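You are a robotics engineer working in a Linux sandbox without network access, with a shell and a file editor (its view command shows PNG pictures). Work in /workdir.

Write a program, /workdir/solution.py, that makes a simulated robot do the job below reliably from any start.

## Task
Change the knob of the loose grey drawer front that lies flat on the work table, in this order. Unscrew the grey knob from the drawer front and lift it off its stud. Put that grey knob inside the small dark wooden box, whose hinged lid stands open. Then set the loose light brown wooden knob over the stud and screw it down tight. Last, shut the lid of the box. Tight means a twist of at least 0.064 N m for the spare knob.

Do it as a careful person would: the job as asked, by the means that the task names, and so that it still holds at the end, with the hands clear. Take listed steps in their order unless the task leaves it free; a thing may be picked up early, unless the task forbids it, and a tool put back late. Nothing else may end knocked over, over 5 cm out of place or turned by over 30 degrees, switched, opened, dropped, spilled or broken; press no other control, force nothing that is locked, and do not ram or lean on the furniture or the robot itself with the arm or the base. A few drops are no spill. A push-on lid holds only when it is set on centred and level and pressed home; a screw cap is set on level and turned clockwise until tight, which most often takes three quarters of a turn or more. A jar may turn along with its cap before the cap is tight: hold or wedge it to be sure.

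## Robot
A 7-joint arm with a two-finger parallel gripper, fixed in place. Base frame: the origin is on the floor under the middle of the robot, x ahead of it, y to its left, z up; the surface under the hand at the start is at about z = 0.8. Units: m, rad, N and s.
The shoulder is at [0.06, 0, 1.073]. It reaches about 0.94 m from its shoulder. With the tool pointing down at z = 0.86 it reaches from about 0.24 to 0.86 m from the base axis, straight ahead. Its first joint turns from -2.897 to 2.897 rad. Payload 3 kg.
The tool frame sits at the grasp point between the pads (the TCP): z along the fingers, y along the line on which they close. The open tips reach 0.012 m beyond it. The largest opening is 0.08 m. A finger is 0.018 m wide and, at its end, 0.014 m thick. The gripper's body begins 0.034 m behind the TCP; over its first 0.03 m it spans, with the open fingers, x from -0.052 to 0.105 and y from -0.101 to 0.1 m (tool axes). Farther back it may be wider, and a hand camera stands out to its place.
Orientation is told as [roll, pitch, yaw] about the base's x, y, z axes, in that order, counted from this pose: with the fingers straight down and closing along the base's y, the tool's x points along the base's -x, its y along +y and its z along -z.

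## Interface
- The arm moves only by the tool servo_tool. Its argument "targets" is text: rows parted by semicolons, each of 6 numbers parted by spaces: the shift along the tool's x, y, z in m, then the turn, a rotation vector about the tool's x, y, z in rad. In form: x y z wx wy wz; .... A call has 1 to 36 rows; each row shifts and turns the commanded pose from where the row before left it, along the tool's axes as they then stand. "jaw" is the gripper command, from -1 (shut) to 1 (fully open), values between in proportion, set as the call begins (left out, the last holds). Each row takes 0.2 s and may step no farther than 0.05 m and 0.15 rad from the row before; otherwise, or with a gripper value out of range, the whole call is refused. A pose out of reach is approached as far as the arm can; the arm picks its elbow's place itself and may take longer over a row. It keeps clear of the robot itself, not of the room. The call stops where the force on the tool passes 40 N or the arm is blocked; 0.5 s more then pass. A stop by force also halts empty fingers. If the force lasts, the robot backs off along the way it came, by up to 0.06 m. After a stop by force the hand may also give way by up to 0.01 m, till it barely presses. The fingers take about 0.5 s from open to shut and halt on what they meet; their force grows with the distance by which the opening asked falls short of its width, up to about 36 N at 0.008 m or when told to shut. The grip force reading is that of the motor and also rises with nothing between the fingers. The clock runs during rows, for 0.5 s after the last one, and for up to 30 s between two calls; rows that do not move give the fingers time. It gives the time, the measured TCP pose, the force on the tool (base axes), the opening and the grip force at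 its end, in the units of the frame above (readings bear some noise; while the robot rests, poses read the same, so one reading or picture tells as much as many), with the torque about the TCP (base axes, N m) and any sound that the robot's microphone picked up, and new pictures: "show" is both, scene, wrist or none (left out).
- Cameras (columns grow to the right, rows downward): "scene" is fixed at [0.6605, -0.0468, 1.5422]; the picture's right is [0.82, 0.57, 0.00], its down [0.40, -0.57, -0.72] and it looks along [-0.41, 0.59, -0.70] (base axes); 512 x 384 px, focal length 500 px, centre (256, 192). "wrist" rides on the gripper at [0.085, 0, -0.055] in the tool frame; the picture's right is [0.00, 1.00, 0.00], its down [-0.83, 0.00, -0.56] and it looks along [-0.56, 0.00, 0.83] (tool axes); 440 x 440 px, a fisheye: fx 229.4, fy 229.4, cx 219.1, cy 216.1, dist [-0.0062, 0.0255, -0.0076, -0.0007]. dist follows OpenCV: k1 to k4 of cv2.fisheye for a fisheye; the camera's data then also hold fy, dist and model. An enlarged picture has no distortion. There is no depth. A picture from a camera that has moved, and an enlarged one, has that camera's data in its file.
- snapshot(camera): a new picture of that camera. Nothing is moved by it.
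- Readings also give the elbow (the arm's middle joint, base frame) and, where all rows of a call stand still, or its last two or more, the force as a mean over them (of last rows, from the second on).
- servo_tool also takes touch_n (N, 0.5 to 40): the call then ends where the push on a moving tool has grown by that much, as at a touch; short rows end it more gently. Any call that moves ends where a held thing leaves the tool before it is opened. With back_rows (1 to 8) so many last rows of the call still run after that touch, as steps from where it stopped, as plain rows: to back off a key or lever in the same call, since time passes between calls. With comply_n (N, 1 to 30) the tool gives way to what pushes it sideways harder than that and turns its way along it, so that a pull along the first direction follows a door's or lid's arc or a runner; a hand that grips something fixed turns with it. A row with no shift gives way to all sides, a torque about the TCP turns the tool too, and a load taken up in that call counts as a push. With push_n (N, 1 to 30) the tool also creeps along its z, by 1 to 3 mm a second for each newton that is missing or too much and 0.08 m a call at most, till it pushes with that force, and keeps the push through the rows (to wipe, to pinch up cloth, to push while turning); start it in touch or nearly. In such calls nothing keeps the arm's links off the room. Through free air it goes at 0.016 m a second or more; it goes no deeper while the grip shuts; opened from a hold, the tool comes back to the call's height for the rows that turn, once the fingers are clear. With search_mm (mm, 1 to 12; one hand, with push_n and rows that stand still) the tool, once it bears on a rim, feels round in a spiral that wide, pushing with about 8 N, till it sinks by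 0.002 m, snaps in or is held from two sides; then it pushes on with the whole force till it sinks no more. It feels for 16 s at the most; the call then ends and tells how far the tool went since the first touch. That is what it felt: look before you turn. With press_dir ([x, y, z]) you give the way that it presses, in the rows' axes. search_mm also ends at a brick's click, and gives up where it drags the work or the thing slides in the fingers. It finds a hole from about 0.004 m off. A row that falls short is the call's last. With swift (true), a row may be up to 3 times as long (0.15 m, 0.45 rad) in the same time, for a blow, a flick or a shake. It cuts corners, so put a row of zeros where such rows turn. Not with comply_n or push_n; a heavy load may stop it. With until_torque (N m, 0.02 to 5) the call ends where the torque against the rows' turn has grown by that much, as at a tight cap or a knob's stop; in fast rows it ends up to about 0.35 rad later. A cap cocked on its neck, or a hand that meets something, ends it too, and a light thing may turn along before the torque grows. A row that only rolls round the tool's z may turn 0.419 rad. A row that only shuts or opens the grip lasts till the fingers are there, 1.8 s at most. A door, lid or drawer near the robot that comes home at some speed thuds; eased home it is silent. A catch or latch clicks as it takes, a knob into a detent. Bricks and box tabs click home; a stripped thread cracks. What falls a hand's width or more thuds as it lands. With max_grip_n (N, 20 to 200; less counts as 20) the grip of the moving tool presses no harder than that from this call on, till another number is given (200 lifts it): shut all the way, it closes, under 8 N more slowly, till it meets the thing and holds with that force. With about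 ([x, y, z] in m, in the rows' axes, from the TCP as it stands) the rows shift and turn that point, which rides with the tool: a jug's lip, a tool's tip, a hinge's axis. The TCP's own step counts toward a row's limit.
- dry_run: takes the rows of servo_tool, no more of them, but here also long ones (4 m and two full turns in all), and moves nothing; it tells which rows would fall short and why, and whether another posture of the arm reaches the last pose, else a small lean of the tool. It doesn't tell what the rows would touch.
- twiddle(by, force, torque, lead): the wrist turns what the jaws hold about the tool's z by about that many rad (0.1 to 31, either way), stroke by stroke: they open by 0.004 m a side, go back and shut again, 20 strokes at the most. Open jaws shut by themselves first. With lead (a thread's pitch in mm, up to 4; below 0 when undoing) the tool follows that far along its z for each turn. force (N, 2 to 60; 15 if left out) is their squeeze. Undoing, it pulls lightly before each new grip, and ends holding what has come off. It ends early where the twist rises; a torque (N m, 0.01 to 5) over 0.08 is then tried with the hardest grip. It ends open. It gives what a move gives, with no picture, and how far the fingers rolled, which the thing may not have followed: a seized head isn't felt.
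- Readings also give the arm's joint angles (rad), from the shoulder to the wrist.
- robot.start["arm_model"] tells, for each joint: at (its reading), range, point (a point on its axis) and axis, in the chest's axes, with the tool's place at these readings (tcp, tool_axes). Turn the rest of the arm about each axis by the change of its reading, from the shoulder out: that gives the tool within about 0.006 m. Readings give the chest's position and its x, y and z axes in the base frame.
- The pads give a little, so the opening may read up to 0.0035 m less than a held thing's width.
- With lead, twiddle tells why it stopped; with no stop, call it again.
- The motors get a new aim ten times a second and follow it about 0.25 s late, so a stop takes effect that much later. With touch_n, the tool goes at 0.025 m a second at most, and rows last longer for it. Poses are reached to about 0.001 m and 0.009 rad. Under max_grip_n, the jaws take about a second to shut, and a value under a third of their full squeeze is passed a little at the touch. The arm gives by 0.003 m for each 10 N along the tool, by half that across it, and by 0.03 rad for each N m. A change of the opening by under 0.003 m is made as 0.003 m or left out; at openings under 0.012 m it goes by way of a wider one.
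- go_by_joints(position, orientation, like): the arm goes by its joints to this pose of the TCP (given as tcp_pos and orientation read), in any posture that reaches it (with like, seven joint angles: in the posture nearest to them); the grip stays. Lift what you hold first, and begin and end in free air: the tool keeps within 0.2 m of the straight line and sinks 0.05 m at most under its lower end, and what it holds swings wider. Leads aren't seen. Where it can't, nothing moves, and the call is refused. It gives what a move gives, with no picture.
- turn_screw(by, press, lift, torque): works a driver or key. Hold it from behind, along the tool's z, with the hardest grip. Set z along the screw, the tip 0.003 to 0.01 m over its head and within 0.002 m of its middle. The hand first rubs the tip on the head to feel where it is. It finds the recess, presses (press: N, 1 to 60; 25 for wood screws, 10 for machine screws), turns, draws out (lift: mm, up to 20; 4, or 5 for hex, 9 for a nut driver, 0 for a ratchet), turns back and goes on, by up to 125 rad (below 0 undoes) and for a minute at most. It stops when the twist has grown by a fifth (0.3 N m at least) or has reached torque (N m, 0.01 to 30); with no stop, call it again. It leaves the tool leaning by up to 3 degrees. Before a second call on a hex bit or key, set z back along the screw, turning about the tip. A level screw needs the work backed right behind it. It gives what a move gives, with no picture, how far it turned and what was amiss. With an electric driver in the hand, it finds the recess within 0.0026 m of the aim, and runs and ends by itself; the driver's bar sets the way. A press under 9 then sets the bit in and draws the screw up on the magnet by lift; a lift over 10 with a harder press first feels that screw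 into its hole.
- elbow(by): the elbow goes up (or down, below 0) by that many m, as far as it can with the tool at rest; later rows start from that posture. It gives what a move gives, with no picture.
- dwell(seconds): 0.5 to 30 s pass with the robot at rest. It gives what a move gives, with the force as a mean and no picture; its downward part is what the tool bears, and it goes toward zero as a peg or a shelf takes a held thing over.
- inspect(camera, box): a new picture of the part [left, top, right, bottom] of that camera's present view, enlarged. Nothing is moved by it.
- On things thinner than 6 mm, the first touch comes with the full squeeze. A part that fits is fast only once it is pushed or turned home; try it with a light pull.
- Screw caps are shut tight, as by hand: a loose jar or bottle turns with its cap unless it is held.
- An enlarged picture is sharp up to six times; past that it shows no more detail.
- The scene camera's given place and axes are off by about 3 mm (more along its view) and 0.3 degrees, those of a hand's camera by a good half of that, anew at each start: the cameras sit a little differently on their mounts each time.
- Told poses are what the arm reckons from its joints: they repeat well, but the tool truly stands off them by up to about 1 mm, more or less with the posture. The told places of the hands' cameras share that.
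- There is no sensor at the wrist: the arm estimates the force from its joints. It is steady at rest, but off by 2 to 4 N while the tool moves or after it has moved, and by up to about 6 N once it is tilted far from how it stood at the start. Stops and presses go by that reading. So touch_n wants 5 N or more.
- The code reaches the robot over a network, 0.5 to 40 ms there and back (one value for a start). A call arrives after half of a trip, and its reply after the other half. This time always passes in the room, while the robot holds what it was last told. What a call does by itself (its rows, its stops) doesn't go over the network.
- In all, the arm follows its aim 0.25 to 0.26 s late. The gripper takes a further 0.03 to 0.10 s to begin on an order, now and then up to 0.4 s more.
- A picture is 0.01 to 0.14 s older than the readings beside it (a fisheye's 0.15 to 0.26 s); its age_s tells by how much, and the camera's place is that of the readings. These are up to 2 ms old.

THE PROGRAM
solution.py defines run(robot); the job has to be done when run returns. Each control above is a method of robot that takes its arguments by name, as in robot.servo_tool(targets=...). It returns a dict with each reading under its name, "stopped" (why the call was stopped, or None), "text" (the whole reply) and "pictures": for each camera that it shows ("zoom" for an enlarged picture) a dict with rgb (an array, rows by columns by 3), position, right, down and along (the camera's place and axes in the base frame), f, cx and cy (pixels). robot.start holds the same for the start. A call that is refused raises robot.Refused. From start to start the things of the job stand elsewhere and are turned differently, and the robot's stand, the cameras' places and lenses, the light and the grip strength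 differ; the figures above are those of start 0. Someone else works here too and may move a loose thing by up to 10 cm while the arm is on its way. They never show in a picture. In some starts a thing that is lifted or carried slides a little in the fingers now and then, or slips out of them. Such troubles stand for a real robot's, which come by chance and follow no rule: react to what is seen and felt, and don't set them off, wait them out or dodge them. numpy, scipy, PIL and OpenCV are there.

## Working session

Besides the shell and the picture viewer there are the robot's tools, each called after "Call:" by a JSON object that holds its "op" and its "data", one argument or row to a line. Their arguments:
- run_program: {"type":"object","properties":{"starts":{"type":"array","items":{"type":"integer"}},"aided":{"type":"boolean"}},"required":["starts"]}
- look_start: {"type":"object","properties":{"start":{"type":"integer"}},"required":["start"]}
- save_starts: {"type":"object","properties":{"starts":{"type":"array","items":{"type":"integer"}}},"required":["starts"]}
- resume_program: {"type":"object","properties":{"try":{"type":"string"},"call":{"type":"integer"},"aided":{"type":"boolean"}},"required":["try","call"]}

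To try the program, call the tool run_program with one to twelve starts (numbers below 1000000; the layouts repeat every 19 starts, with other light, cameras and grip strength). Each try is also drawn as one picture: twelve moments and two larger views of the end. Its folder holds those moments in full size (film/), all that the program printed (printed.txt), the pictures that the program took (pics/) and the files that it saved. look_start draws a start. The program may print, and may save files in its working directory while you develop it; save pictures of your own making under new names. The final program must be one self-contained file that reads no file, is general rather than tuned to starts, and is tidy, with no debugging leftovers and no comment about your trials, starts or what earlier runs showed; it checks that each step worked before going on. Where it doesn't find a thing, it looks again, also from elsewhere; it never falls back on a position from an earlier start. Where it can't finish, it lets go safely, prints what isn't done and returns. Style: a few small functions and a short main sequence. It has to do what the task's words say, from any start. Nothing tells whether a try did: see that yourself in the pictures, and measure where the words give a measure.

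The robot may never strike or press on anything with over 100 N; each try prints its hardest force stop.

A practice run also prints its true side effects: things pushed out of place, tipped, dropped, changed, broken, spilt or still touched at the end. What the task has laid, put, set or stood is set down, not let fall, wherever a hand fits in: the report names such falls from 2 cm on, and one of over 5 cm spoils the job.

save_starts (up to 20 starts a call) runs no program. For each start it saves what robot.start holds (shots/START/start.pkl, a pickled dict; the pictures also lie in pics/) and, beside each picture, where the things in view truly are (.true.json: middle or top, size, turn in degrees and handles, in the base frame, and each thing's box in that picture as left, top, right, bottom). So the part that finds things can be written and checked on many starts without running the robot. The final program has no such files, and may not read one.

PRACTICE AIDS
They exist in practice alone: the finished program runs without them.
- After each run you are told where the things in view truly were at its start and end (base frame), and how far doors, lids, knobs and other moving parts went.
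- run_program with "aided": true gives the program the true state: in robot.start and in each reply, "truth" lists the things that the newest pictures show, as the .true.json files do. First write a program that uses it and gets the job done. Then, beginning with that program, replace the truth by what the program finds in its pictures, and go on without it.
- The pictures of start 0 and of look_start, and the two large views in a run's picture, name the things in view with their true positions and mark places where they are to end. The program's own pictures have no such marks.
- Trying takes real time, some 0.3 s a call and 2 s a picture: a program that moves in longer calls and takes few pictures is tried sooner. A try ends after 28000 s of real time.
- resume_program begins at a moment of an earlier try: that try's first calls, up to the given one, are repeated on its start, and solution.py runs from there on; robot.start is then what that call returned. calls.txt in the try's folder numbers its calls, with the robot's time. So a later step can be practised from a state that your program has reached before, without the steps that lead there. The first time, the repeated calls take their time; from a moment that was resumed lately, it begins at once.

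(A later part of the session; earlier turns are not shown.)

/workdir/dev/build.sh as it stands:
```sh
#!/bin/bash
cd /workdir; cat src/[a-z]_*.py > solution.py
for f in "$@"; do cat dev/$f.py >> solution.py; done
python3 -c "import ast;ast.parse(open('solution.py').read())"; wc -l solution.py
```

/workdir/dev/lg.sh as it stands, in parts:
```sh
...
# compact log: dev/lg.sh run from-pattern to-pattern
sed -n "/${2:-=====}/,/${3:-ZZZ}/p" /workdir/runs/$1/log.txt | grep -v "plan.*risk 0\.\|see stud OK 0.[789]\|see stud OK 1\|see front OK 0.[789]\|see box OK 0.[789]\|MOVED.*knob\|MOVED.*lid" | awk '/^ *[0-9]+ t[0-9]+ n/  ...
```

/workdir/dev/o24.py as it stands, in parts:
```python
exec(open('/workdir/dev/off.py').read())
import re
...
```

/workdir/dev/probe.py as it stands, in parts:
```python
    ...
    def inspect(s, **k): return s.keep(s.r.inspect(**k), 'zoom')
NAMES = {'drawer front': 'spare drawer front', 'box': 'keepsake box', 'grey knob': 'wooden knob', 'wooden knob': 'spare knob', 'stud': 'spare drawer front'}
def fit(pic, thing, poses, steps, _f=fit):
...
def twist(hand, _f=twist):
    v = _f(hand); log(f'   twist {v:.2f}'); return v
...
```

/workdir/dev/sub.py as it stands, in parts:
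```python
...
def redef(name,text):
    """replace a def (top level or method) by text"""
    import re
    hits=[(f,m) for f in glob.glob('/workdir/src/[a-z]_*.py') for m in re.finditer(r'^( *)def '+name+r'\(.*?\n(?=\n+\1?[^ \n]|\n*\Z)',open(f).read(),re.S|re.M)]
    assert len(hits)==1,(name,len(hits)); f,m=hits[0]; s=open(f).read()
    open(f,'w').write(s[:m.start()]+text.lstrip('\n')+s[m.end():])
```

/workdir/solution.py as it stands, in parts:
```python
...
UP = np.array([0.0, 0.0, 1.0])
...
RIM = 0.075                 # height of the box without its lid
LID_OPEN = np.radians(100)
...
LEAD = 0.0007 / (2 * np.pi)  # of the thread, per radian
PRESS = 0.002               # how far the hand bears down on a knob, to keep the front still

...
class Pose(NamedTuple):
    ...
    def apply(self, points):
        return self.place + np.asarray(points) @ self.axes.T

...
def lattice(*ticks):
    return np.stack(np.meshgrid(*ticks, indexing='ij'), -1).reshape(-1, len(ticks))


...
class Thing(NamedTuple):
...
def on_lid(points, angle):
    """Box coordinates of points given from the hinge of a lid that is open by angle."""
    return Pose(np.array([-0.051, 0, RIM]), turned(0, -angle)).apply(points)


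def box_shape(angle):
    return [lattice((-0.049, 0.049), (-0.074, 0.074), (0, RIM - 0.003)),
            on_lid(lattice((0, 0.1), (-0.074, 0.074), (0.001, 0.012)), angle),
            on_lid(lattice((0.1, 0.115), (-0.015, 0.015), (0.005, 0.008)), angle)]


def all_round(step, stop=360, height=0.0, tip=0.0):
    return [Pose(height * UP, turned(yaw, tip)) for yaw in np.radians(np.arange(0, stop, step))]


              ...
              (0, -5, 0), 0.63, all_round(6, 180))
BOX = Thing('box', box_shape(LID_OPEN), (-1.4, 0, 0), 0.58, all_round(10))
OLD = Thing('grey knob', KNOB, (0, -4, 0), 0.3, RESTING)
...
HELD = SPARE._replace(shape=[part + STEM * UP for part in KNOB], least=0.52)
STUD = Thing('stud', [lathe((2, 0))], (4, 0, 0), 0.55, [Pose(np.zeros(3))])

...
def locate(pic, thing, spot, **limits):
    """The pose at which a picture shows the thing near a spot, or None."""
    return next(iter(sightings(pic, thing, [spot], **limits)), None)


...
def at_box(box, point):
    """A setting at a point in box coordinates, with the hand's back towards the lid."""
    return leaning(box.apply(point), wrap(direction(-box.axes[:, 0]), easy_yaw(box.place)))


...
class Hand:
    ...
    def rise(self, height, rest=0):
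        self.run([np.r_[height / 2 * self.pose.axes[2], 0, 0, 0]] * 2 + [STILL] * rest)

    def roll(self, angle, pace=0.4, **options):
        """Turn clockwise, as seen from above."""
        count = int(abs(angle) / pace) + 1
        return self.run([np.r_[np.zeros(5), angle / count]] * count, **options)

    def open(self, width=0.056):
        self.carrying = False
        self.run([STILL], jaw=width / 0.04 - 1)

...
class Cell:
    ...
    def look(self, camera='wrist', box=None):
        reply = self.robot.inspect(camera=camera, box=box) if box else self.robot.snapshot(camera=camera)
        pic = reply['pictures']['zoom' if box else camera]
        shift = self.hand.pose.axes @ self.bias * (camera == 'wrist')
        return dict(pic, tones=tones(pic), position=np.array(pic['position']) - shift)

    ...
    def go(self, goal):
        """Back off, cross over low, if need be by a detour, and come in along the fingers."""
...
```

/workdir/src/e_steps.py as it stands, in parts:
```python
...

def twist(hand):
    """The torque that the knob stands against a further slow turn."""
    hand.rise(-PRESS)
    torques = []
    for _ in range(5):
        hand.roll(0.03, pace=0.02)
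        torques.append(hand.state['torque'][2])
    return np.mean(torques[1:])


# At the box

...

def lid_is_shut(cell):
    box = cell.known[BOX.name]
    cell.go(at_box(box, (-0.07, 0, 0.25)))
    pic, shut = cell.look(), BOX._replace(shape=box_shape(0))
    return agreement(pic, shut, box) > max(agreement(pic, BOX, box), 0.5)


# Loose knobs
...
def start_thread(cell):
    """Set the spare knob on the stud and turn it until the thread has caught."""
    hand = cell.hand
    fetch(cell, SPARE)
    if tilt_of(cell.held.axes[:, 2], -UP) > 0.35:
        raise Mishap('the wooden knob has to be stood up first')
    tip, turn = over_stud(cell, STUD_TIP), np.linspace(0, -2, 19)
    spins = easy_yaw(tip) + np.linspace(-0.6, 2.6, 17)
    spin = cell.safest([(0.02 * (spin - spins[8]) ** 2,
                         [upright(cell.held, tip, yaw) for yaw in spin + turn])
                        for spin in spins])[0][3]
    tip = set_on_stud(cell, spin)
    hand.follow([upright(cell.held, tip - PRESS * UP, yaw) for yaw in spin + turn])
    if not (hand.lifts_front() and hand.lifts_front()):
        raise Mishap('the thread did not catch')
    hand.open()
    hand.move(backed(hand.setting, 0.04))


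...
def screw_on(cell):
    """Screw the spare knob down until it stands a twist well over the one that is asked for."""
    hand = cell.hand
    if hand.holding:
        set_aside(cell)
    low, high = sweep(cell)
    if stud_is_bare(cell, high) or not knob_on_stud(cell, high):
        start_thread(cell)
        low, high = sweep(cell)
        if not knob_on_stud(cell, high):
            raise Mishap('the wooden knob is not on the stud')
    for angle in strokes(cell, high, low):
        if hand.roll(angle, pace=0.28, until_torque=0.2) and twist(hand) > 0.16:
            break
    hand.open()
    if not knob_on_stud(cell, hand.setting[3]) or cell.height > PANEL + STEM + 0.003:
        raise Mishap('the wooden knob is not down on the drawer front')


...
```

```bash
cd /workdir; cat > /tmp/e.py <<'E'
import sys; sys.path.insert(0,'/workdir/dev'); from sub import *
sub("PRESS = 0.002               #","PRESS = 0.003               #")
sub("tip - PRESS * UP, yaw)","tip - 0.002 * UP, yaw)")
redef('twist','''def twist(hand):
    """The torque that the knob stands against a further slow turn.

    The reading drifts while the arm moves, so it is taken from its drop as the fingers let go.
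    """
    hand.rise(-1.5 * PRESS)
    hand.roll(0.12, pace=0.02)
    torque = hand.state['torque'][2]
    hand.open()
    return torque - hand.state['torque'][2]
''')
sub("""until_torque=0.2) and twist(hand) > 0.16:
            break
    hand.open()
""","""until_torque=0.18) and twist(hand) > 2 * TIGHT:
            break
""")
sub("""PRESS = 0.003 ""","""TIGHT = 0.064
PRESS = 0.003 """)
sub("""STUD = Thing(""","""TAB = Thing('tab', [lattice((-0.0075, 0.0075), (-0.015, 0.015), (0, 0.003))], (0.8, 2, 0), 0.5, [])
STUD = Thing(""")
redef('lid_is_shut','''def lid_is_shut(cell):
    """Whether the lid's brass tab lies at the front of the box."""
    box = cell.known[BOX.name]
    cell.go(at_box(box, (-0.07, 0, 0.25)))
    tab = TAB._replace(stances=[Pose(np.zeros(3), box.axes)])
    return locate(cell.look(), tab, box.apply(on_lid((0.1075, 0, 0.005), 0)), reach=0.01)
''')
sub('''def box_shape(angle):
    return [lattice((-0.049, 0.049), (-0.074, 0.074), (0, RIM - 0.003)),
            on_lid(lattice((0, 0.1), (-0.074, 0.074), (0.001, 0.012)), angle),
            on_lid(lattice((0.1, 0.115), (-0.015, 0.015), (0.005, 0.008)), angle)]


''','')
sub('''BOX = Thing('box', box_shape(LID_OPEN), (-1.4, 0, 0), 0.58, all_round(10))''',
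'''BOX = Thing('box', [lattice((-0.049, 0.049), (-0.074, 0.074), (0, RIM - 0.003)),
                    on_lid(lattice((0, 0.1), (-0.074, 0.074), (0.001, 0.012)), LID_OPEN),
                    on_lid(lattice((0.1, 0.115), (-0.015, 0.015), (0.005, 0.008)), LID_OPEN)],
            (-1.4, 0, 0), 0.58, all_round(10))''')
E
python3 /tmp/e.py; sed -i "s/'stud': 'spare drawer front'}/'stud': 'spare drawer front', 'tab': ''}/" dev/probe.py; dev/build.sh probe; python3 -c "import ast;ast.parse(open('solution.py').read())"
```

```text
1102 solution.py
```

Call:
{"op": "run_program", "data": {
  "starts": [1,3,5,7,8,9,10,11,12,16,17,18],
  "aided": true
}}

```text
start 1: the program ran to its end; ended at 981 s after 555 calls; force stops 0; side effects: none; picture: runs/021_start1/film.png
truly, at the start (base frame, m): spare drawer front middle [0.251, 0.654, 0.82], turned 135.0 degrees; wooden knob middle [0.251, 0.654, 0.845], turned 135.0 degrees; keepsake box middle [0.539, 0.495, 0.837], turned 125.0 degrees; keepsake box lid middle [0.485, 0.457, 0.925], turned to 100.0 degrees (shut 0.0, open 100.0)
truly, at the end (base frame, m): spare drawer front middle [0.256, 0.662, 0.82], turned 133.0 degrees; wooden knob middle [0.551, 0.505, 0.825], turned -120.0 degrees; keepsake box middle [0.539, 0.497, 0.837], turned 125.0 degrees; keepsake box lid middle [0.54, 0.498, 0.882], turned to -0.0 degrees (shut 0.0, open 100.0); wood chip middle [0.611, 0.435, 0.802], turned 150.0 degrees; wood chip middle [0.518, 0.303, 0.802], turned 62.0 degrees; sanding block middle [0.693, 0.424, 0.815], turned 140.0 degrees; linen spray bottle trigger middle [0.495, 0.777, 0.98], turned to -0.0 degrees (shut 0.0, open 20.0); paint brush middle [0.661, 0.633, 0.808], turned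 133.0 degrees; spare knob middle [0.256, 0.662, 0.845], turned 98.0 degrees; pine offcut middle [0.661, 0.237, 0.809], turned 135.0 degrees; linen spray bottle middle [0.516, 0.799, 0.912], turned 45.0 degrees; sander switch middle [0.8, 0.308, 0.879], slid to 0.0 (shut 0.0, open 0.014); palm sander middle [0.847, 0.345, 0.865], turned -45.0 degrees; wood chip middle [0.785, 0.241, 0.802], turned 88.0 degrees
truly, parts that move: keepsake box lid turns from 0 (shut) to 100 (open) degrees: 100 at the start, -0 to 100 on the way, -0 at the end; linen spray bottle trigger turns from 0 (shut) to 20 (open) degrees: -0 at the start, -0 to -0 on the way, -0 at the end; desk fan vanes turns from 0 (shut) to 180 (open) degrees: 0 at the start, 0 to 0 on the way, 0 at the end; sander switch slides from 0 (shut) to 14 (open) mm: 0 at the start, 0 to 0 on the way, 0 at the end; surface cleaner bottle trigger turns from 0 (shut) to 20 (open) degrees: -0 at the start, -0 to -0 on the way, -0 at the end; desk fan speed dial turns from 0 (shut) to 120 (open) degrees: 0 at the start, 0 to 0 on the way, 0 at the end

start 3: the program ran to its end; ended at 2113 s after 594 calls; force stops 0; side effects: spare front was pushed out of place; spare front/cap was dropped, not set down; wooden knob was let fall 9 cm into its place; picture: runs/021_start3/film.png
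truly, at the start (base frame, m): spare drawer front middle [0.251, 0.654, 0.82], turned 135.0 degrees; wooden knob middle [0.251, 0.654, 0.845], turned 135.0 degrees; keepsake box middle [0.437, 0.417, 0.837], turned -41.0 degrees; keepsake box lid middle [0.48, 0.467, 0.925], turned to 100.0 degrees (shut 0.0, open 100.0)
truly, at the end (base frame, m): spare drawer front middle [0.327, 0.336, 0.82], turned 139.0 degrees; wooden knob middle [0.327, 0.336, 0.852], turned 104.0 degrees; keepsake box middle [0.453, 0.435, 0.837], turned -43.0 degrees; keepsake box lid middle [0.49, 0.475, 0.927], turned to 87.9 degrees (shut 0.0, open 100.0)
truly, parts that move: keepsake box lid turns from 0 (shut) to 100 (open) degrees: 100 at the start, 87.9 to 100 on the way, 87.9 at the end; linen spray bottle trigger turns from 0 (shut) to 20 (open) degrees: -0 at the start, -0 to -0 on the way, -0 at the end; desk fan vanes turns from 0 (shut) to 180 (open) degrees: 0 at the start, 0 to 0 on the way, 0 at the end; surface cleaner bottle trigger turns from 0 (shut) to 20 (open) degrees: -0 at the start, -0 to -0 on the way, -0 at the end; sander switch slides from 0 (shut) to 14 (open) mm: 0 at the start, 0 to 0 on the way, 0 at the end; desk fan speed dial turns from 0 (shut) to 120 (open) degrees: 0 at the start, 0 to 0 on the way, 0 at the end
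stow: stopped in row 7: the held thing left the tool; the commanded pose is now the measured one
stow: the grey knob is not to be seen
stow: the grey knob is not to be seen
stow: the grey knob is not to be seen
stow: the grey knob is not to be seen
stow: the grey knob is not to be seen
stow: the grey knob is not to be seen
stow: the grey knob is not to be seen
stow: the grey knob is not to be seen
stow: the grey knob is not to be seen
stow: the grey knob is not to be seen
stow: the grey knob is not to be seen
Not done: stow, calibrate, screw_on, shut_lid

start 5: the program ran to its end; ended at 889 s after 489 calls; force stops 0; side effects: none; picture: runs/021_start5/film.png
truly, at the start (base frame, m): spare drawer front middle [0.251, 0.654, 0.82], turned 135.0 degrees; wooden knob middle [0.251, 0.654, 0.845], turned 135.0 degrees; keepsake box middle [0.505, 0.493, 0.837], turned 173.0 degrees; keepsake box lid middle [0.497, 0.428, 0.925], turned to 100.0 degrees (shut 0.0, open 100.0)
truly, at the end (base frame, m): spare drawer front middle [0.251, 0.661, 0.82], turned 133.0 degrees; wooden knob middle [0.505, 0.511, 0.825], turned -75.0 degrees; keepsake box middle [0.505, 0.495, 0.837], turned 173.0 degrees; keepsake box lid middle [0.505, 0.496, 0.882], turned to -0.0 degrees (shut 0.0, open 100.0); wood chip middle [0.611, 0.435, 0.802], turned 150.0 degrees; sanding block middle [0.693, 0.424, 0.815], turned 140.0 degrees; pine offcut middle [0.661, 0.237, 0.809], turned 135.0 degrees; linen spray bottle trigger middle [0.495, 0.777, 0.98], turned to -0.0 degrees (shut 0.0, open 20.0); paint brush middle [0.661, 0.633, 0.808], turned 133.0 degrees; sander switch middle [0.8, 0.308, 0.879], slid to 0.0 (shut 0.0, open 0.014); spare knob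 middle [0.251, 0.661, 0.845], turned 144.0 degrees; palm sander middle [0.847, 0.345, 0.865], turned -45.0 degrees; linen spray bottle middle [0.516, 0.799, 0.912], turned 45.0 degrees; wood chip middle [0.785, 0.241, 0.802], turned 88.0 degrees; surface cleaner bottle trigger middle [0.589, 0.844, 1.025], turned to -0.0 degrees (shut 0.0, open 20.0); paint jar middle [0.806, 0.665, 0.851], turned -45.0 degrees
truly, parts that move: keepsake box lid turns from 0 (shut) to 100 (open) degrees: 100 at the start, -0 to 100 on the way, -0 at the end; linen spray bottle trigger turns from 0 (shut) to 20 (open) degrees: -0 at the start, -0 to -0 on the way, -0 at the end; desk fan vanes turns from 0 (shut) to 180 (open) degrees: 0 at the start, 0 to 0 on the way, 0 at the end; surface cleaner bottle trigger turns from 0 (shut) to 20 (open) degrees: -0 at the start, -0 to -0 on the way, -0 at the end; sander switch slides from 0 (shut) to 14 (open) mm: 0 at the start, 0 to 0 on the way, 0 at the end; desk fan speed dial turns from 0 (shut) to 120 (open) degrees: 0 at the start, 0 to 0 on the way, 0 at the end

start 7: the program ran to its end; ended at 907 s after 474 calls; force stops 0; side effects: wipe sponge was pushed out of place; picture: runs/021_start7/film.png
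truly, at the start (base frame, m): spare drawer front middle [0.59, 0.285, 0.82], turned 90.0 degrees; wooden knob middle [0.59, 0.285, 0.845], turned 90.0 degrees; keepsake box middle [0.558, -0.059, 0.837], turned -100.0 degrees; keepsake box lid middle [0.623, -0.07, 0.925], turned to 100.0 degrees (shut 0.0, open 100.0); pine offcut middle [0.585, -0.3, 0.809], turned 90.0 degrees; sanding block middle [0.74, -0.19, 0.815], turned 95.0 degrees
truly, at the end (base frame, m): spare drawer front middle [0.62, 0.299, 0.82], turned -149.0 degrees; wooden knob middle [0.55, -0.048, 0.825], turned -9.0 degrees; keepsake box middle [0.559, -0.056, 0.837], turned -101.0 degrees; keepsake box lid middle [0.558, -0.056, 0.882], turned to -0.0 degrees (shut 0.0, open 100.0); wood chip middle [0.69, -0.125, 0.802], turned 105.0 degrees; wood chip middle [0.53, -0.152, 0.802], turned 17.0 degrees; sanding block middle [0.74, -0.19, 0.815], turned 95.0 degrees; pine offcut middle [0.585, -0.3, 0.809], turned 90.0 degrees; sander switch middle [0.734, -0.348, 0.879], slid to 0.0 (shut 0.0, open 0.014); paint brush middle [0.865, -0.02, 0.808], turned 88.0 degrees; linen spray bottle trigger middle [0.849, 0.2, 0.98], turned to -0.0 degrees (shut 0.0, open 20.0); palm sander middle [0.793, -0.355, 0.865], turned -90.0 degrees; lid middle [0.99, -0.1, 0.899], turned -90.0 degrees; wood chip middle [0.675, -0.385, 0.802], turned 43.0 degrees; linen spray bottle middle [0.88, 0.2, 0.912], turned 0.0 degrees; paint jar middle [0.99, -0.1, 0.851], turned -90.0 degrees
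truly, parts that move: keepsake box lid turns from 0 (shut) to 100 (open) degrees: 100 at the start, -0 to 100 on the way, -0 at the end; desk fan vanes turns from 0 (shut) to 180 (open) degrees: 0 at the start, 0 to 0 on the way, 0 at the end; linen spray bottle trigger turns from 0 (shut) to 20 (open) degrees: -0 at the start, -0 to -0 on the way, -0 at the end; surface cleaner bottle trigger turns from 0 (shut) to 20 (open) degrees: -0 at the start, -0 to -0 on the way, -0 at the end; sander switch slides from 0 (shut) to 14 (open) mm: 0 at the start, 0 to 0 on the way, 0 at the end; desk fan speed dial turns from 0 (shut) to 120 (open) degrees: 0 at the start, 0 to 0 on the way, 0 at the end
unscrew: stopped in row 11: the held thing left the tool; the commanded pose is now the measured one

start 8: the program ran to its end; ended at 907 s after 502 calls; force stops 0; side effects: none; picture: runs/021_start8/film.png
truly, at the start (base frame, m): spare drawer front middle [0.251, 0.654, 0.82], turned 135.0 degrees; wooden knob middle [0.251, 0.654, 0.845], turned 135.0 degrees; keepsake box middle [0.395, 0.379, 0.837], turned -155.0 degrees; keepsake box lid middle [0.423, 0.319, 0.925], turned to 100.0 degrees (shut 0.0, open 100.0)
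truly, at the end (base frame, m): spare drawer front middle [0.254, 0.654, 0.82], turned 129.0 degrees; wooden knob middle [0.386, 0.391, 0.825], turned -34.0 degrees; keepsake box middle [0.394, 0.379, 0.837], turned -154.0 degrees; keepsake box lid middle [0.394, 0.38, 0.882], turned to -0.0 degrees (shut 0.0, open 100.0); wood chip middle [0.518, 0.303, 0.802], turned 62.0 degrees; wood chip middle [0.611, 0.435, 0.802], turned 150.0 degrees; pine offcut middle [0.661, 0.237, 0.809], turned 135.0 degrees; sanding block middle [0.693, 0.424, 0.815], turned 140.0 degrees; sander switch middle [0.8, 0.308, 0.879], slid to 0.0 (shut 0.0, open 0.014)
truly, parts that move: keepsake box lid turns from 0 (shut) to 100 (open) degrees: 100 at the start, -0 to 100 on the way, -0 at the end; linen spray bottle trigger turns from 0 (shut) to 20 (open) degrees: -0 at the start, -0 to -0 on the way, -0 at the end; desk fan vanes turns from 0 (shut) to 180 (open) degrees: 0 at the start, 0 to 0 on the way, 0 at the end; sander switch slides from 0 (shut) to 14 (open) mm: 0 at the start, 0 to 0 on the way, 0 at the end; surface cleaner bottle trigger turns from 0 (shut) to 20 (open) degrees: -0 at the start, -0 to -0 on the way, -0 at the end; desk fan speed dial turns from 0 (shut) to 120 (open) degrees: 0 at the start, 0 to 0 on the way, 0 at the end

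start 9: the program ran to its end; ended at 916 s after 504 calls; force stops 0; side effects: none; picture: runs/021_start9/film.png
truly, at the start (base frame, m): spare drawer front middle [0.322, 0.654, 0.82], turned 135.0 degrees; wooden knob middle [0.322, 0.654, 0.845], turned 135.0 degrees; keepsake box middle [0.468, 0.434, 0.837], turned -75.0 degrees; keepsake box lid middle [0.532, 0.451, 0.925], turned to 100.0 degrees (shut 0.0, open 100.0)
truly, at the end (base frame, m): spare drawer front middle [0.319, 0.654, 0.82], turned 131.0 degrees; wooden knob middle [0.453, 0.434, 0.825], turned 45.0 degrees; keepsake box middle [0.466, 0.436, 0.837], turned -76.0 degrees; keepsake box lid middle [0.465, 0.436, 0.882], turned to -0.0 degrees (shut 0.0, open 100.0); wood chip middle [0.589, 0.303, 0.802], turned 62.0 degrees; sanding block middle [0.764, 0.424, 0.815], turned 140.0 degrees; linen spray bottle trigger middle [0.565, 0.777, 0.98], turned to -0.0 degrees (shut 0.0, open 20.0); spare knob middle [0.319, 0.654, 0.845], turned 136.0 degrees; paint brush middle [0.732, 0.633, 0.808], turned 133.0 degrees; pine offcut middle [0.732, 0.237, 0.809], turned 135.0 degrees; linen spray bottle middle [0.587, 0.799, 0.912], turned 45.0 degrees; surface cleaner bottle trigger middle [0.66, 0.844, 1.025], turned to -0.0 degrees (shut 0.0, open 20.0); lid middle [0.877, 0.665, 0.899], turned -45.0 degrees; rinsing jar middle [0.781, 0.76, 0.867], turned 45.0 degrees; palm sander middle [0.917, 0.345, 0.865], turned -45.0 degrees
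truly, parts that move: keepsake box lid turns from 0 (shut) to 100 (open) degrees: 100 at the start, -0 to 100 on the way, -0 at the end; linen spray bottle trigger turns from 0 (shut) to 20 (open) degrees: -0 at the start, -0 to -0 on the way, -0 at the end; surface cleaner bottle trigger turns from 0 (shut) to 20 (open) degrees: -0 at the start, -0 to -0 on the way, -0 at the end; desk fan vanes turns from 0 (shut) to 180 (open) degrees: 0 at the start, 0 to 0 on the way, 0 at the end; desk fan speed dial turns from 0 (shut) to 120 (open) degrees: 0 at the start, 0 to 0 on the way, 0 at the end; sander switch slides from 0 (shut) to 14 (open) mm: 0 at the start, 0 to 0 on the way, 0 at the end

start 10: the program ran to its end; ended at 1085 s after 673 calls; force stops 0; side effects: none; picture: runs/021_start10/film.png
truly, at the start (base frame, m): spare drawer front middle [0.286, 0.619, 0.82], turned 135.0 degrees; wooden knob middle [0.286, 0.619, 0.845], turned 135.0 degrees; keepsake box middle [0.389, 0.375, 0.837], turned 122.0 degrees; keepsake box lid middle [0.333, 0.339, 0.925], turned to 100.0 degrees (shut 0.0, open 100.0); pine offcut middle [0.697, 0.202, 0.809], turned 135.0 degrees
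truly, at the end (base frame, m): spare drawer front middle [0.286, 0.612, 0.82], turned 129.0 degrees; wooden knob middle [0.399, 0.382, 0.825], turned -121.0 degrees; keepsake box middle [0.391, 0.373, 0.837], turned 122.0 degrees; keepsake box lid middle [0.391, 0.374, 0.882], turned to -0.0 degrees (shut 0.0, open 100.0); wood chip middle [0.553, 0.268, 0.802], turned 62.0 degrees; spare knob middle [0.286, 0.612, 0.845], turned 118.0 degrees
truly, parts that move: keepsake box lid turns from 0 (shut) to 100 (open) degrees: 100 at the start, 0 to 100 on the way, -0 at the end; linen spray bottle trigger turns from 0 (shut) to 20 (open) degrees: -0 at the start, -0 to -0 on the way, -0 at the end; surface cleaner bottle trigger turns from 0 (shut) to 20 (open) degrees: -0 at the start, -0 to -0 on the way, -0 at the end; desk fan vanes turns from 0 (shut) to 180 (open) degrees: 0 at the start, 0 to 0 on the way, 0 at the end; desk fan speed dial turns from 0 (shut) to 120 (open) degrees: 0 at the start, 0 to 0 on the way, 0 at the end
screw_on: the knob turns without end

start 11: the program ran to its end; ended at 947 s after 488 calls; force stops 0; side effects: none; picture: runs/021_start11/film.png
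truly, at the start (base frame, m): spare drawer front middle [0.286, 0.548, 0.82], turned 135.0 degrees; wooden knob middle [0.286, 0.548, 0.845], turned 135.0 degrees; keepsake box middle [0.54, 0.412, 0.837], turned -152.0 degrees; keepsake box lid middle [0.571, 0.354, 0.925], turned to 100.0 degrees (shut 0.0, open 100.0)
truly, at the end (base frame, m): spare drawer front middle [0.288, 0.552, 0.82], turned 135.0 degrees; wooden knob middle [0.553, 0.399, 0.825], turned 129.0 degrees; keepsake box middle [0.537, 0.413, 0.837], turned -151.0 degrees; keepsake box lid middle [0.537, 0.413, 0.882], turned to -0.0 degrees (shut 0.0, open 100.0); wood chip middle [0.647, 0.329, 0.802], turned 150.0 degrees; sanding block middle [0.728, 0.318, 0.815], turned 140.0 degrees; wood chip middle [0.553, 0.197, 0.802], turned 62.0 degrees; paint brush middle [0.697, 0.527, 0.808], turned 133.0 degrees; linen spray bottle trigger middle [0.53, 0.671, 0.98], turned to -0.0 degrees (shut 0.0, open 20.0); pine offcut middle [0.697, 0.131, 0.809], turned 135.0 degrees; lid middle [0.841, 0.559, 0.899], turned -45.0 degrees; palm sander middle [0.882, 0.239, 0.865], turned -45.0 degrees; linen spray bottle middle [0.552, 0.693, 0.912], turned 45.0 degrees; paint jar middle [0.841, 0.559, 0.851], turned -45.0 degrees; spare knob middle [0.288, 0.552, 0.845], turned 95.0 degrees; rinsing jar middle [0.746, 0.654, 0.867], turned 45.0 degrees
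truly, parts that move: keepsake box lid turns from 0 (shut) to 100 (open) degrees: 100 at the start, 0 to 100 on the way, -0 at the end; desk fan vanes turns from 0 (shut) to 180 (open) degrees: 0 at the start, 0 to 0 on the way, 0 at the end; linen spray bottle trigger turns from 0 (shut) to 20 (open) degrees: -0 at the start, -0 to -0 on the way, -0 at the end; sander switch slides from 0 (shut) to 14 (open) mm: 0 at the start, 0 to 0 on the way, 0 at the end; surface cleaner bottle trigger turns from 0 (shut) to 20 (open) degrees: -0 at the start, -0 to -0 on the way, -0 at the end; desk fan speed dial turns from 0 (shut) to 120 (open) degrees: 0 at the start, 0 to 0 on the way, 0 at the end
stow: stopped in row 18: the held thing left the tool; the commanded pose is now the measured one
stow: the hand met something

start 12: the program ran to its end; ended at 1040 s after 651 calls; force stops 0; side effects: none; picture: runs/021_start12/film.png
truly, at the start (base frame, m): spare drawer front middle [0.322, 0.654, 0.82], turned 135.0 degrees; wooden knob middle [0.322, 0.654, 0.845], turned 135.0 degrees; keepsake box middle [0.482, 0.349, 0.837], turned 103.0 degrees; keepsake box lid middle [0.418, 0.334, 0.925], turned to 100.0 degrees (shut 0.0, open 100.0)
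truly, at the end (base frame, m): spare drawer front middle [0.323, 0.657, 0.82], turned 130.0 degrees; wooden knob middle [0.496, 0.358, 0.825], turned -134.0 degrees; keepsake box middle [0.482, 0.352, 0.837], turned 104.0 degrees; keepsake box lid middle [0.483, 0.352, 0.882], turned to -0.0 degrees (shut 0.0, open 100.0); wood chip middle [0.589, 0.303, 0.802], turned 62.0 degrees; wood chip middle [0.682, 0.435, 0.802], turned 150.0 degrees; spare knob middle [0.323, 0.657, 0.845], turned 129.0 degrees; pine offcut middle [0.732, 0.237, 0.809], turned 135.0 degrees; sanding block middle [0.764, 0.424, 0.815], turned 140.0 degrees
truly, parts that move: keepsake box lid turns from 0 (shut) to 100 (open) degrees: 100 at the start, -0 to 100 on the way, -0 at the end; linen spray bottle trigger turns from 0 (shut) to 20 (open) degrees: -0 at the start, -0 to -0 on the way, -0 at the end; sander switch slides from 0 (shut) to 14 (open) mm: 0 at the start, 0 to 0 on the way, 0 at the end; surface cleaner bottle trigger turns from 0 (shut) to 20 (open) degrees: -0 at the start, -0 to -0 on the way, -0 at the end; desk fan vanes turns from 0 (shut) to 180 (open) degrees: 0 at the start, 0 to 0 on the way, 0 at the end; desk fan speed dial turns from 0 (shut) to 120 (open) degrees: 0 at the start, 0 to 0 on the way, 0 at the end
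screw_on: the knob turns without end

start 16: the program ran to its end; ended at 1006 s after 549 calls; force stops 1, the hardest at 40 N; side effects: wipe sponge was pushed out of place; picture: runs/021_start16/film.png
truly, at the start (base frame, m): spare drawer front middle [0.287, 0.619, 0.82], turned 135.0 degrees; wooden knob middle [0.287, 0.619, 0.845], turned 135.0 degrees; keepsake box middle [0.503, 0.363, 0.837], turned -120.0 degrees; keepsake box lid middle [0.56, 0.329, 0.925], turned to 100.0 degrees (shut 0.0, open 100.0)
truly, at the end (base frame, m): spare drawer front middle [0.292, 0.623, 0.82], turned -59.0 degrees; wooden knob middle [0.489, 0.37, 0.825], turned 173.0 degrees; keepsake box middle [0.501, 0.364, 0.837], turned -120.0 degrees; keepsake box lid middle [0.501, 0.364, 0.882], turned to -0.0 degrees (shut 0.0, open 100.0); wood chip middle [0.553, 0.268, 0.802], turned 62.0 degrees; wood chip middle [0.647, 0.4, 0.802], turned 150.0 degrees; sanding block middle [0.728, 0.389, 0.815], turned 140.0 degrees; pine offcut middle [0.697, 0.201, 0.809], turned 135.0 degrees; sander switch middle [0.836, 0.272, 0.879], slid to 0.0 (shut 0.0, open 0.014); palm sander middle [0.882, 0.309, 0.865], turned -45.0 degrees; paint brush middle [0.697, 0.597, 0.808], turned 133.0 degrees; linen spray bottle trigger middle [0.53, 0.742, 0.98], turned to -0.0 degrees (shut 0.0, open 20.0); lid middle [0.842, 0.629, 0.899], turned -45.0 degrees; spare knob middle [0.292, 0.623, 0.845], turned 120.0 degrees; stirring stick middle [0.909, 0.47, 0.802], turned 138.0 degrees
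truly, parts that move: keepsake box lid turns from 0 (shut) to 100 (open) degrees: 100 at the start, -0 to 100 on the way, -0 at the end; linen spray bottle trigger turns from 0 (shut) to 20 (open) degrees: -0 at the start, -0 to -0 on the way, -0 at the end; desk fan vanes turns from 0 (shut) to 180 (open) degrees: 0 at the start, 0 to 0 on the way, 0 at the end; surface cleaner bottle trigger turns from 0 (shut) to 20 (open) degrees: -0 at the start, -0 to -0 on the way, -0 at the end; sander switch slides from 0 (shut) to 14 (open) mm: 0 at the start, 0 to 0 on the way, 0 at the end; desk fan speed dial turns from 0 (shut) to 120 (open) degrees: 0 at the start, 0 to 0 on the way, 0 at the end
unscrew: stopped in row 6: the force on the tool passed its limit at 40 N (the readings are from after the stop); the commanded pose is now the measured one

start 17: the program ran to its end; ended at 954 s after 544 calls; force stops 0; side effects: none; picture: runs/021_start17/film.png
truly, at the start (base frame, m): spare drawer front middle [0.286, 0.619, 0.82], turned 135.0 degrees; wooden knob middle [0.286, 0.619, 0.845], turned 135.0 degrees; keepsake box middle [0.498, 0.368, 0.837], turned 127.0 degrees; keepsake box lid middle [0.445, 0.328, 0.925], turned to 100.0 degrees (shut 0.0, open 100.0)
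truly, at the end (base frame, m): spare drawer front middle [0.295, 0.619, 0.82], turned 133.0 degrees; wooden knob middle [0.509, 0.373, 0.825], turned -112.0 degrees; keepsake box middle [0.499, 0.368, 0.837], turned 127.0 degrees; keepsake box lid middle [0.499, 0.369, 0.882], turned to -0.0 degrees (shut 0.0, open 100.0); wood chip middle [0.553, 0.268, 0.802], turned 62.0 degrees; wood chip middle [0.647, 0.4, 0.802], turned 150.0 degrees; pine offcut middle [0.697, 0.202, 0.809], turned 135.0 degrees; sanding block middle [0.728, 0.389, 0.815], turned 140.0 degrees; spare knob middle [0.295, 0.619, 0.845], turned 117.0 degrees
truly, parts that move: keepsake box lid turns from 0 (shut) to 100 (open) degrees: 100 at the start, -0 to 100 on the way, -0 at the end; linen spray bottle trigger turns from 0 (shut) to 20 (open) degrees: -0 at the start, -0 to -0 on the way, -0 at the end; desk fan vanes turns from 0 (shut) to 180 (open) degrees: 0 at the start, 0 to 0 on the way, 0 at the end; sander switch slides from 0 (shut) to 14 (open) mm: 0 at the start, 0 to 0 on the way, 0 at the end; surface cleaner bottle trigger turns from 0 (shut) to 20 (open) degrees: -0 at the start, -0 to -0 on the way, -0 at the end; desk fan speed dial turns from 0 (shut) to 120 (open) degrees: 0 at the start, 0 to 0 on the way, 0 at the end

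start 18: the program ran to its end; ended at 599 s after 297 calls; force stops 0; side effects: none; picture: runs/021_start18/film.png
truly, at the start (base frame, m): spare drawer front middle [0.287, 0.689, 0.82], turned 135.0 degrees; wooden knob middle [0.287, 0.689, 0.845], turned 135.0 degrees; keepsake box middle [0.539, 0.502, 0.837], turned 117.0 degrees; keepsake box lid middle [0.48, 0.472, 0.925], turned to 100.0 degrees (shut 0.0, open 100.0)
truly, at the end (base frame, m): spare drawer front middle [0.286, 0.687, 0.82], turned 135.0 degrees; wooden knob middle [0.243, 0.751, 0.845], turned 135.0 degrees; keepsake box middle [0.539, 0.502, 0.837], turned 117.0 degrees; keepsake box lid middle [0.48, 0.472, 0.925], turned to 100.0 degrees (shut 0.0, open 100.0); cleaning sponge middle [0.325, 0.877, 0.816]; spare knob middle [0.474, 0.728, 0.817], turned 45.0 degrees; linen spray bottle trigger middle [0.53, 0.813, 0.98], turned to -0.0 degrees (shut 0.0, open 20.0); desk fan speed dial middle [0.421, 0.979, 0.847], turned to 0.0 degrees (shut 0.0, open 120.0); pressing mat middle [0.074, 1.008, 0.806], turned 45.0 degrees; linen dresser mat middle [0.074, 1.01, 0.813], its own corners [[0.079, 0.774, 0.815], [0.292, 0.981, 0.813], [0.072, 1.223, 0.815], [-0.14, 1.018, 0.813]], 100% lying open; linen spray bottle middle [0.552, 0.834, 0.912], turned 45.0 degrees; desk fan vanes middle [0.441, 0.999, 1.065], turned to 0.0 degrees (shut 0.0, open 180.0); desk fan middle [0.47, 1.029, 0.999], turned -45.0 degrees
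truly, parts that move: keepsake box lid turns from 0 (shut) to 100 (open) degrees: 100 at the start, 100 to 100 on the way, 100 at the end; linen spray bottle trigger turns from 0 (shut) to 20 (open) degrees: -0 at the start, -0 to -0 on the way, -0 at the end; sander switch slides from 0 (shut) to 14 (open) mm: 0 at the start, 0 to 0 on the way, 0 at the end; surface cleaner bottle trigger turns from 0 (shut) to 20 (open) degrees: -0 at the start, -0 to -0 on the way, -0 at the end; desk fan vanes turns from 0 (shut) to 180 (open) degrees: 0 at the start, 0 to 0 on the way, 0 at the end; desk fan speed dial turns from 0 (shut) to 120 (open) degrees: 0 at the start, 0 to 0 on the way, 0 at the end
stow: stopped in row 5: the held thing left the tool; the commanded pose is now the measured one
stow: there is no safe way
stow: there is no safe way
stow: there is no safe way
stow: there is no safe way
stow: there is no safe way
stow: there is no safe way
stow: there is no safe way
stow: there is no safe way
stow: there is no safe way
stow: there is no safe way
stow: there is no safe way
Not done: stow, calibrate, screw_on, shut_lid
```

```bash
cd /workdir; cl() { sed 's/; the commanded.*//; s/  */ /g' | cut -c1-${1:-150}; }; echo "--- 3"; grep -n "===== stow" -B22 -A6 runs/021_start3/log.txt | cl; for s in 7 16; do echo "--- $s"; grep -n "===== unscrew" -A36 runs/021_start$s/log.txt | grep -v "plan\| pic " | tail -n +8 | cl; done
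```

```text
--- 3
147-128 t241 n2 [0.2485, 0.6572, 0.855] [0.003, 0.0, 0.038] F [-0.9, -1.4, 6.4] T -0.05 w 0.0348 q7 1.311 
148-129 t244 n11 [0.2478, 0.6567, 0.8554] [-0.002, 0.005, -2.046] F [-2.6, -2.5, 9.3] T -0.02 w 0.0348 q7 -2.522 
149-130 t246 n5 [0.2481, 0.6568, 0.8573] [0.0, 0.003, -2.047] F [0.19, -0.63, -3.99] M T -0.01 w 0.0348 q7 -2.524 
150-131 t246 n2 [0.2485, 0.6571, 0.8555] [0.0, 0.005, -2.047] F [0.1, -4.7, 8.0] T 0.03 w 0.0348 q7 -2.522 
151-132 t248 n1 {'jaw': 0.3999999999999999} [0.2485, 0.6572, 0.8556] [-0.002, 0.005, -2.047] F [0.89, -0.44, 1.66] M T 0.05 w 0.0557 q7 -2.522 
152-133 t249 n2 [0.2486, 0.6571, 0.8554] [-0.002, 0.005, -2.047] F [0.8, 0.3, 2.0] T 0.01 w 0.0557 q7 -2.522 
153-134 t251 n11 [0.2484, 0.6571, 0.8555] [0.004, 0.0, 0.03] F [1.1, 0.0, 1.3] T -0.07 w 0.0557 q7 1.318 
154-135 t254 n1 {'jaw': -1, 'max_grip_n': 20} [0.2482, 0.6571, 0.8555] [0.002, 0.0, 0.04] F [0.75, -1.26, 1.95] M T -0.06 w 0.0352 q7 1.309 
155-136 t254 n2 [0.2482, 0.6572, 0.8554] [0.002, 0.0, 0.04] F [0.2, -3.7, 7.7] T -0.06 w 0.0353 q7 1.309 
156-137 t257 n11 [0.2488, 0.6576, 0.856] [0.0, 0.007, -2.047] F [0.5, 0.2, 8.0] T 0.05 w 0.0352 q7 -2.522 
157-138 t259 n5 [0.2486, 0.6566, 0.8581] [0.0, 0.003, -2.047] F [-0.21, -1.43, -5.36] M T -0.03 w 0.0352 q7 -2.524 
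158-139 t260 n2 [0.2486, 0.6571, 0.8558] [0.0, 0.007, -2.047] F [-1.5, -5.0, 4.5] T -0.03 w 0.0352 q7 -2.522 
159-140 t261 n1 {'jaw': 0.3999999999999999} [0.2486, 0.6572, 0.8558] [0.0, 0.005, -2.045] F [-1.11, -1.33, 0.27] M T -0.04 w 0.0562 q7 -2.524 
160-141 t262 n2 [0.2486, 0.6571, 0.8559] [0.0, 0.005, -2.045] F [-0.5, -0.8, 0.4] T 0.05 w 0.0562 q7 -2.524 
161-142 t265 n11 [0.2484, 0.6574, 0.8567] [0.0, -0.007, 0.033] F [1.9, 0.6, 0.8] T -0.02 w 0.0562 q7 1.321 
162-143 t267 n1 {'jaw': -1, 'max_grip_n': 20} [0.2479, 0.6568, 0.8559] [0.002, -0.005, 0.044] F [1.38, 1.23, 0.86] M T -0.02 w 0.0353 q7 1.312 
163-144 t268 n2 [0.2479, 0.6568, 0.8559] [0.002, -0.005, 0.044] F [0.6, -1.0, 6.0] T -0.02 w 0.0353 q7 1.312 
164-145 t271 n11 [0.2487, 0.6574, 0.8563] [0.002, 0.005, -2.042] F [-1.5, 0.9, 8.3] T -0.16 w 0.0353 q7 -2.527 
165-146 t272 n5 [0.2487, 0.6573, 0.8586] [0.002, 0.004, -2.042] F [-1.03, -0.21, -3.03] M T -0.13 w 0.0353 q7 -2.529 
166-147 t274 n5 [0.2484, 0.6574, 0.8682] [0.002, 0.004, -2.042] F [0.26, -0.49, -2.07] M T -0.2 w 0.0353 q7 -2.534 
167-148 t275 n5 [0.2484, 0.6569, 0.8754] [0.002, 0.004, -2.042] F [0.87, 0.51, -2.69] M T -0.16 w 0.0353 q7 -2.536 
168-149 t277 n5 [0.2484, 0.6571, 0.8832] [0.002, 0.004, -2.042] F [-0.8, -1.17, -2.31] M T -0.12 w 0.0353 q7 -2.541 
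169:===== stow bias [0. 0. 0.]
170- MOVED spare drawer front [0.251, 0.654, 0.82] 135.0 -> [0.248, 0.656, 0.847] 135.0 0 None
171- MOVED wooden knob [0.251, 0.654, 0.845] 135.0 -> [0.248, 0.657, 0.879] -100.0 0 None
172-150 pic p12 scene
173- see box NONE 0.28/0.00 err -6.6 6.9 0.0
174- plan 39 risk 0.00 top 1.050 to [ 0.48 0.47 1.05 0.86 0. -0. ] 0.2s
175-151 t285 n36 [0.4311, 0.4092, 1.0505] [0.0, 0.002, 0.866] F [0.7, 1.3, -4.4] T -0.03 w 0.0353 q7 -0.01 
--- 7
53- see stud NONE 0.21/0.00 err -4.8 -1.4 0.0
54- 35 t100 n15 {'touch_n': 7} [0.5916, 0.2897, 0.8533] [0.0, 0.0, -0.759] F [-0.5, 1.7, -0.4] T 0.15 w 0.056 q7 1.485 
55- 36 t101 n1 {'jaw': -1, 'max_grip_n': 20} [0.5919, 0.2891, 0.8538] [0.002, 0.007, -0.752] F [-1.35, 0.95, -0.39] M T 0.12 w 0.0347 q7 1.471 
56- 37 t102 n2 [0.5919, 0.2891, 0.8538] [0.002, 0.005, -0.753] F [-3.5, -0.2, 5.7] T 0.14 w 0.0347 q7 1.471 
57- 38 t105 n11 [0.5921, 0.2899, 0.8537] [-0.004, 0.005, -2.838] F [1.1, 1.1, 6.2] T -0.05 w 0.0346 q7 -2.342 
58- 39 t107 n5 [0.5918, 0.2899, 0.8561] [-0.004, 0.005, -2.838] F [-0.34, 1.17, -6.79] M T -0.02 w 0.0346 q7 -2.344 
59- 40 t108 n2 [0.5919, 0.2899, 0.8538] [-0.004, 0.007, -2.838] F [-1.3, -0.2, 4.4] T 0.04 w 0.0346 q7 -2.34 
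60- 41 t109 n1 {'jaw': 0.3999999999999999} [0.592, 0.29, 0.8539] [-0.004, 0.005, -2.838] F [-1.56, 0.7, -0.76] M T 0.04 w 0.0555 q7 -2.342 
61- 42 t110 n2 [0.592, 0.29, 0.8538] [-0.004, 0.005, -2.838] F [-1.46, 0.81, -0.59] M T 0.04 w 0.0555 q7 -2.342 
62- 43 t112 n11 [0.5913, 0.29, 0.85] [0.003, 0.0, -0.763] F [-1.0, 0.4, 0.0] T 0.1 w 0.0555 q7 1.496 
63- 44 t114 n1 {'jaw': -1, 'max_grip_n': 20} [0.5915, 0.2892, 0.8503] [0.003, 0.0, -0.755] F [-0.97, 0.17, -0.7] M T 0.03 w 0.0354 q7 1.489 
64- 45 t115 n2 [0.5915, 0.2892, 0.8502] [0.003, 0.0, -0.755] F [-2.8, -1.1, 5.8] T 0.02 w 0.0354 q7 1.489 
65- 46 t118 n11 [0.5912, 0.2896, 0.8507] [-0.003, 0.004, -2.835] F [-3.7, -0.7, 7.1] T -0.04 w 0.0354 q7 -2.344 
66- 47 t119 n5 [0.591, 0.2895, 0.853] [-0.003, 0.004, -2.836] F [-1.01, 1.49, -6.62] M T -0.08 w 0.0354 q7 -2.346 
67- 48 t120 n2 [0.5913, 0.2895, 0.8506] [-0.003, 0.004, -2.836] F [-4.4, -0.8, 5.4] T 0.16 w 0.0354 q7 -2.344 
68- 49 t121 n1 {'jaw': 0.3999999999999999} [0.5913, 0.2895, 0.8507] [-0.003, 0.004, -2.836] F [-1.84, 1.15, -0.41] M T 0.16 w 0.0563 q7 -2.344 
69- 50 t122 n2 [0.5912, 0.2895, 0.8513] [-0.003, 0.004, -2.836] F [-1.7, 1.5, -0.5] T -0.06 w 0.0563 q7 -2.346 
70- 51 t125 n11 [0.5922, 0.2893, 0.8509] [0.002, 0.009, -0.771] F [-0.8, 1.8, 0.5] T 0.1 w 0.0563 q7 1.48 
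71- 52 t127 n1 {'jaw': -1, 'max_grip_n': 20} [0.592, 0.2893, 0.8512] [0.005, 0.005, -0.759] F [-0.46, 2.21, 0.25] M T 0.03 w 0.0347 q7 1.473 
72- 53 t128 n2 [0.592, 0.2893, 0.8512] [0.004, 0.005, -0.759] F [-2.6, 1.0, 6.1] T 0.02 w 0.0347 q7 1.473 
73- 54 t130 n11 [0.5917, 0.2897, 0.8518] [-0.002, 0.007, -2.843] F [-1.2, -0.6, 8.9] T 0.07 w 0.0347 q7 -2.337 
74- 55 t132 n5 [0.5918, 0.2896, 0.8538] [-0.002, 0.005, -2.845] F [1.07, 1.21, -6.03] M T -0.03 w 0.0347 q7 -2.339 
75- 56 t133 n2 [0.5921, 0.2893, 0.8515] [-0.002, 0.007, -2.845] F [-3.2, -1.0, 9.7] T 0.0 w 0.0347 q7 -2.337 
76- 57 t135 n1 {'jaw': 0.3999999999999999} [0.5921, 0.2892, 0.8515] [-0.002, 0.007, -2.845] F [0.41, 1.49, 0.4] M T 0.01 w 0.0557 q7 -2.339 
77- 58 t136 n2 [0.5921, 0.2892, 0.8515] [-0.002, 0.007, -2.845] F [0.0, 2.6, 0.7] T -0.08 w 0.0557 q7 -2.339 
--- 16
53- see stud NONE 0.23/0.00 err -3.0 -5.7 0.0
54- 35 t93 n15 {'touch_n': 7} [0.2892, 0.6197, 0.8529] [0.0, -0.002, -0.031] F [2.5, -0.5, -1.9] T -0.09 w 0.0561 q7 1.309 
55- 36 t94 n1 {'jaw': -1, 'max_grip_n': 20} [0.2892, 0.6194, 0.8531] [0.0, -0.002, -0.031] F [2.22, -0.78, -1.99] M T -0.06 w 0.0347 q7 1.309 
56- 37 t95 n2 [0.2894, 0.62, 0.8531] [0.002, -0.002, -0.031] F [1.5, -2.5, 3.1] T -0.06 w 0.0347 q7 1.309 
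57- 38 t98 n11 [0.2889, 0.62, 0.8527] [-0.002, 0.002, -2.112] F [0.4, -1.1, 4.2] T 0.02 w 0.0347 q7 -2.512 
58- 39 t100 n5 [0.289, 0.62, 0.8557] [-0.002, -0.002, -2.114] F [0.71, 0.97, -6.42] M T -0.2 w 0.0347 q7 -2.513 
59- 40 t101 n2 [0.2889, 0.6201, 0.8525] [-0.002, 0.002, -2.113] F [0.0, -2.0, 5.5] T -0.12 w 0.0347 q7 -2.51 
60- 41 t102 n1 {'jaw': 0.3999999999999999} [0.2889, 0.6202, 0.8526] [-0.002, 0.0, -2.113] F [0.51, 1.52, 0.53] M T -0.14 w 0.0558 q7 -2.512 
61- 42 t103 n2 [0.2889, 0.6201, 0.8513] [-0.002, 0.0, -2.113] F [0.5, 1.3, 0.6] T -0.06 w 0.0558 q7 -2.51 
62- 43 t106 n11 [0.2895, 0.62, 0.852] [0.0, 0.002, -0.04] F [2.3, 0.5, -1.7] T -0.06 w 0.0558 q7 1.314 
63- 44 t107 n1 {'jaw': -1, 'max_grip_n': 20} [0.2889, 0.6199, 0.8519] [0.002, 0.002, -0.033] F [1.93, 1.11, -0.49] M T -0.01 w 0.035 q7 1.307 
64- 45 t108 n2 [0.2889, 0.62, 0.8518] [0.0, 0.0, -0.033] F [0.9, -1.5, 5.3] T -0.03 w 0.035 q7 1.309 
65- 46 t111 n11 [0.2895, 0.6206, 0.8517] [0.0, 0.005, -2.117] F [1.0, 1.3, 3.9] T -0.12 w 0.035 q7 -2.503 
66- 47 t112 n5 [0.2891, 0.6204, 0.854] [0.003, -0.004, -2.108] F [-1.24, 1.13, -7.34] M T -0.3 w 0.035 q7 -2.515 
67- 48 t113 n2 [0.2893, 0.6205, 0.8517] [0.001, 0.0, -2.11] F [-0.9, -0.4, 2.8] T -0.11 w 0.035 q7 -2.513 
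68- 49 t114 n1 {'jaw': 0.3999999999999999} [0.2885, 0.6201, 0.8487] [0.001, 0.0, -2.11] F [-0.78, -0.13, 0.1] M T -0.01 w 0.0561 q7 -2.508 
69- 50 t115 n2 [0.2895, 0.6199, 0.8545] [0.001, 0.0, -2.11] F [-0.3, -0.1, -2.1] T -0.16 w 0.0561 q7 -2.513 
70- 51 t118 n11 [0.2886, 0.62, 0.8542] [-0.005, 0.004, -0.037] F [1.4, -0.8, -1.9] T -0.27 w 0.0561 q7 1.312 
71- 52 t119 n1 {'jaw': -1, 'max_grip_n': 20} [0.2894, 0.6198, 0.8546] [-0.004, 0.003, -0.033] F [0.49, -0.93, -1.67] M T -0.19 w 0.0344 q7 1.309 
72- 53 t120 n2 [0.2894, 0.6198, 0.8546] [-0.004, 0.003, -0.033] F [-0.3, -3.6, 4.3] T -0.2 w 0.0344 q7 1.309 
73- 54 t123 n11 [0.2887, 0.6196, 0.8548] [0.002, 0.002, -2.117] F [-0.8, -1.9, 4.7] T -0.07 w 0.0344 q7 -2.506 
74- 55 t125 n5 [0.2887, 0.6196, 0.8567] [0.002, 0.0, -2.115] F [-0.04, 1.14, -7.8] M T -0.13 w 0.0344 q7 -2.508 
75- 56 t126 n2 [0.2886, 0.6197, 0.8545] [0.002, 0.002, -2.117] F [-0.7, -3.2, 3.0] T -0.1 w 0.0344 q7 -2.506 
76- 57 t127 n1 {'jaw': 0.3999999999999999} [0.2887, 0.6198, 0.8546] [0.002, 0.002, -2.117] F [-0.14, 0.4, -1.92] M T -0.1 w 0.0564 q7 -2.506 
77- 58 t128 n2 [0.2887, 0.6197, 0.8509] [0.002, 0.0, -2.117] F [-1.0, 0.6, -0.8] T 0.0 w 0.0564 q7 -2.505 
```

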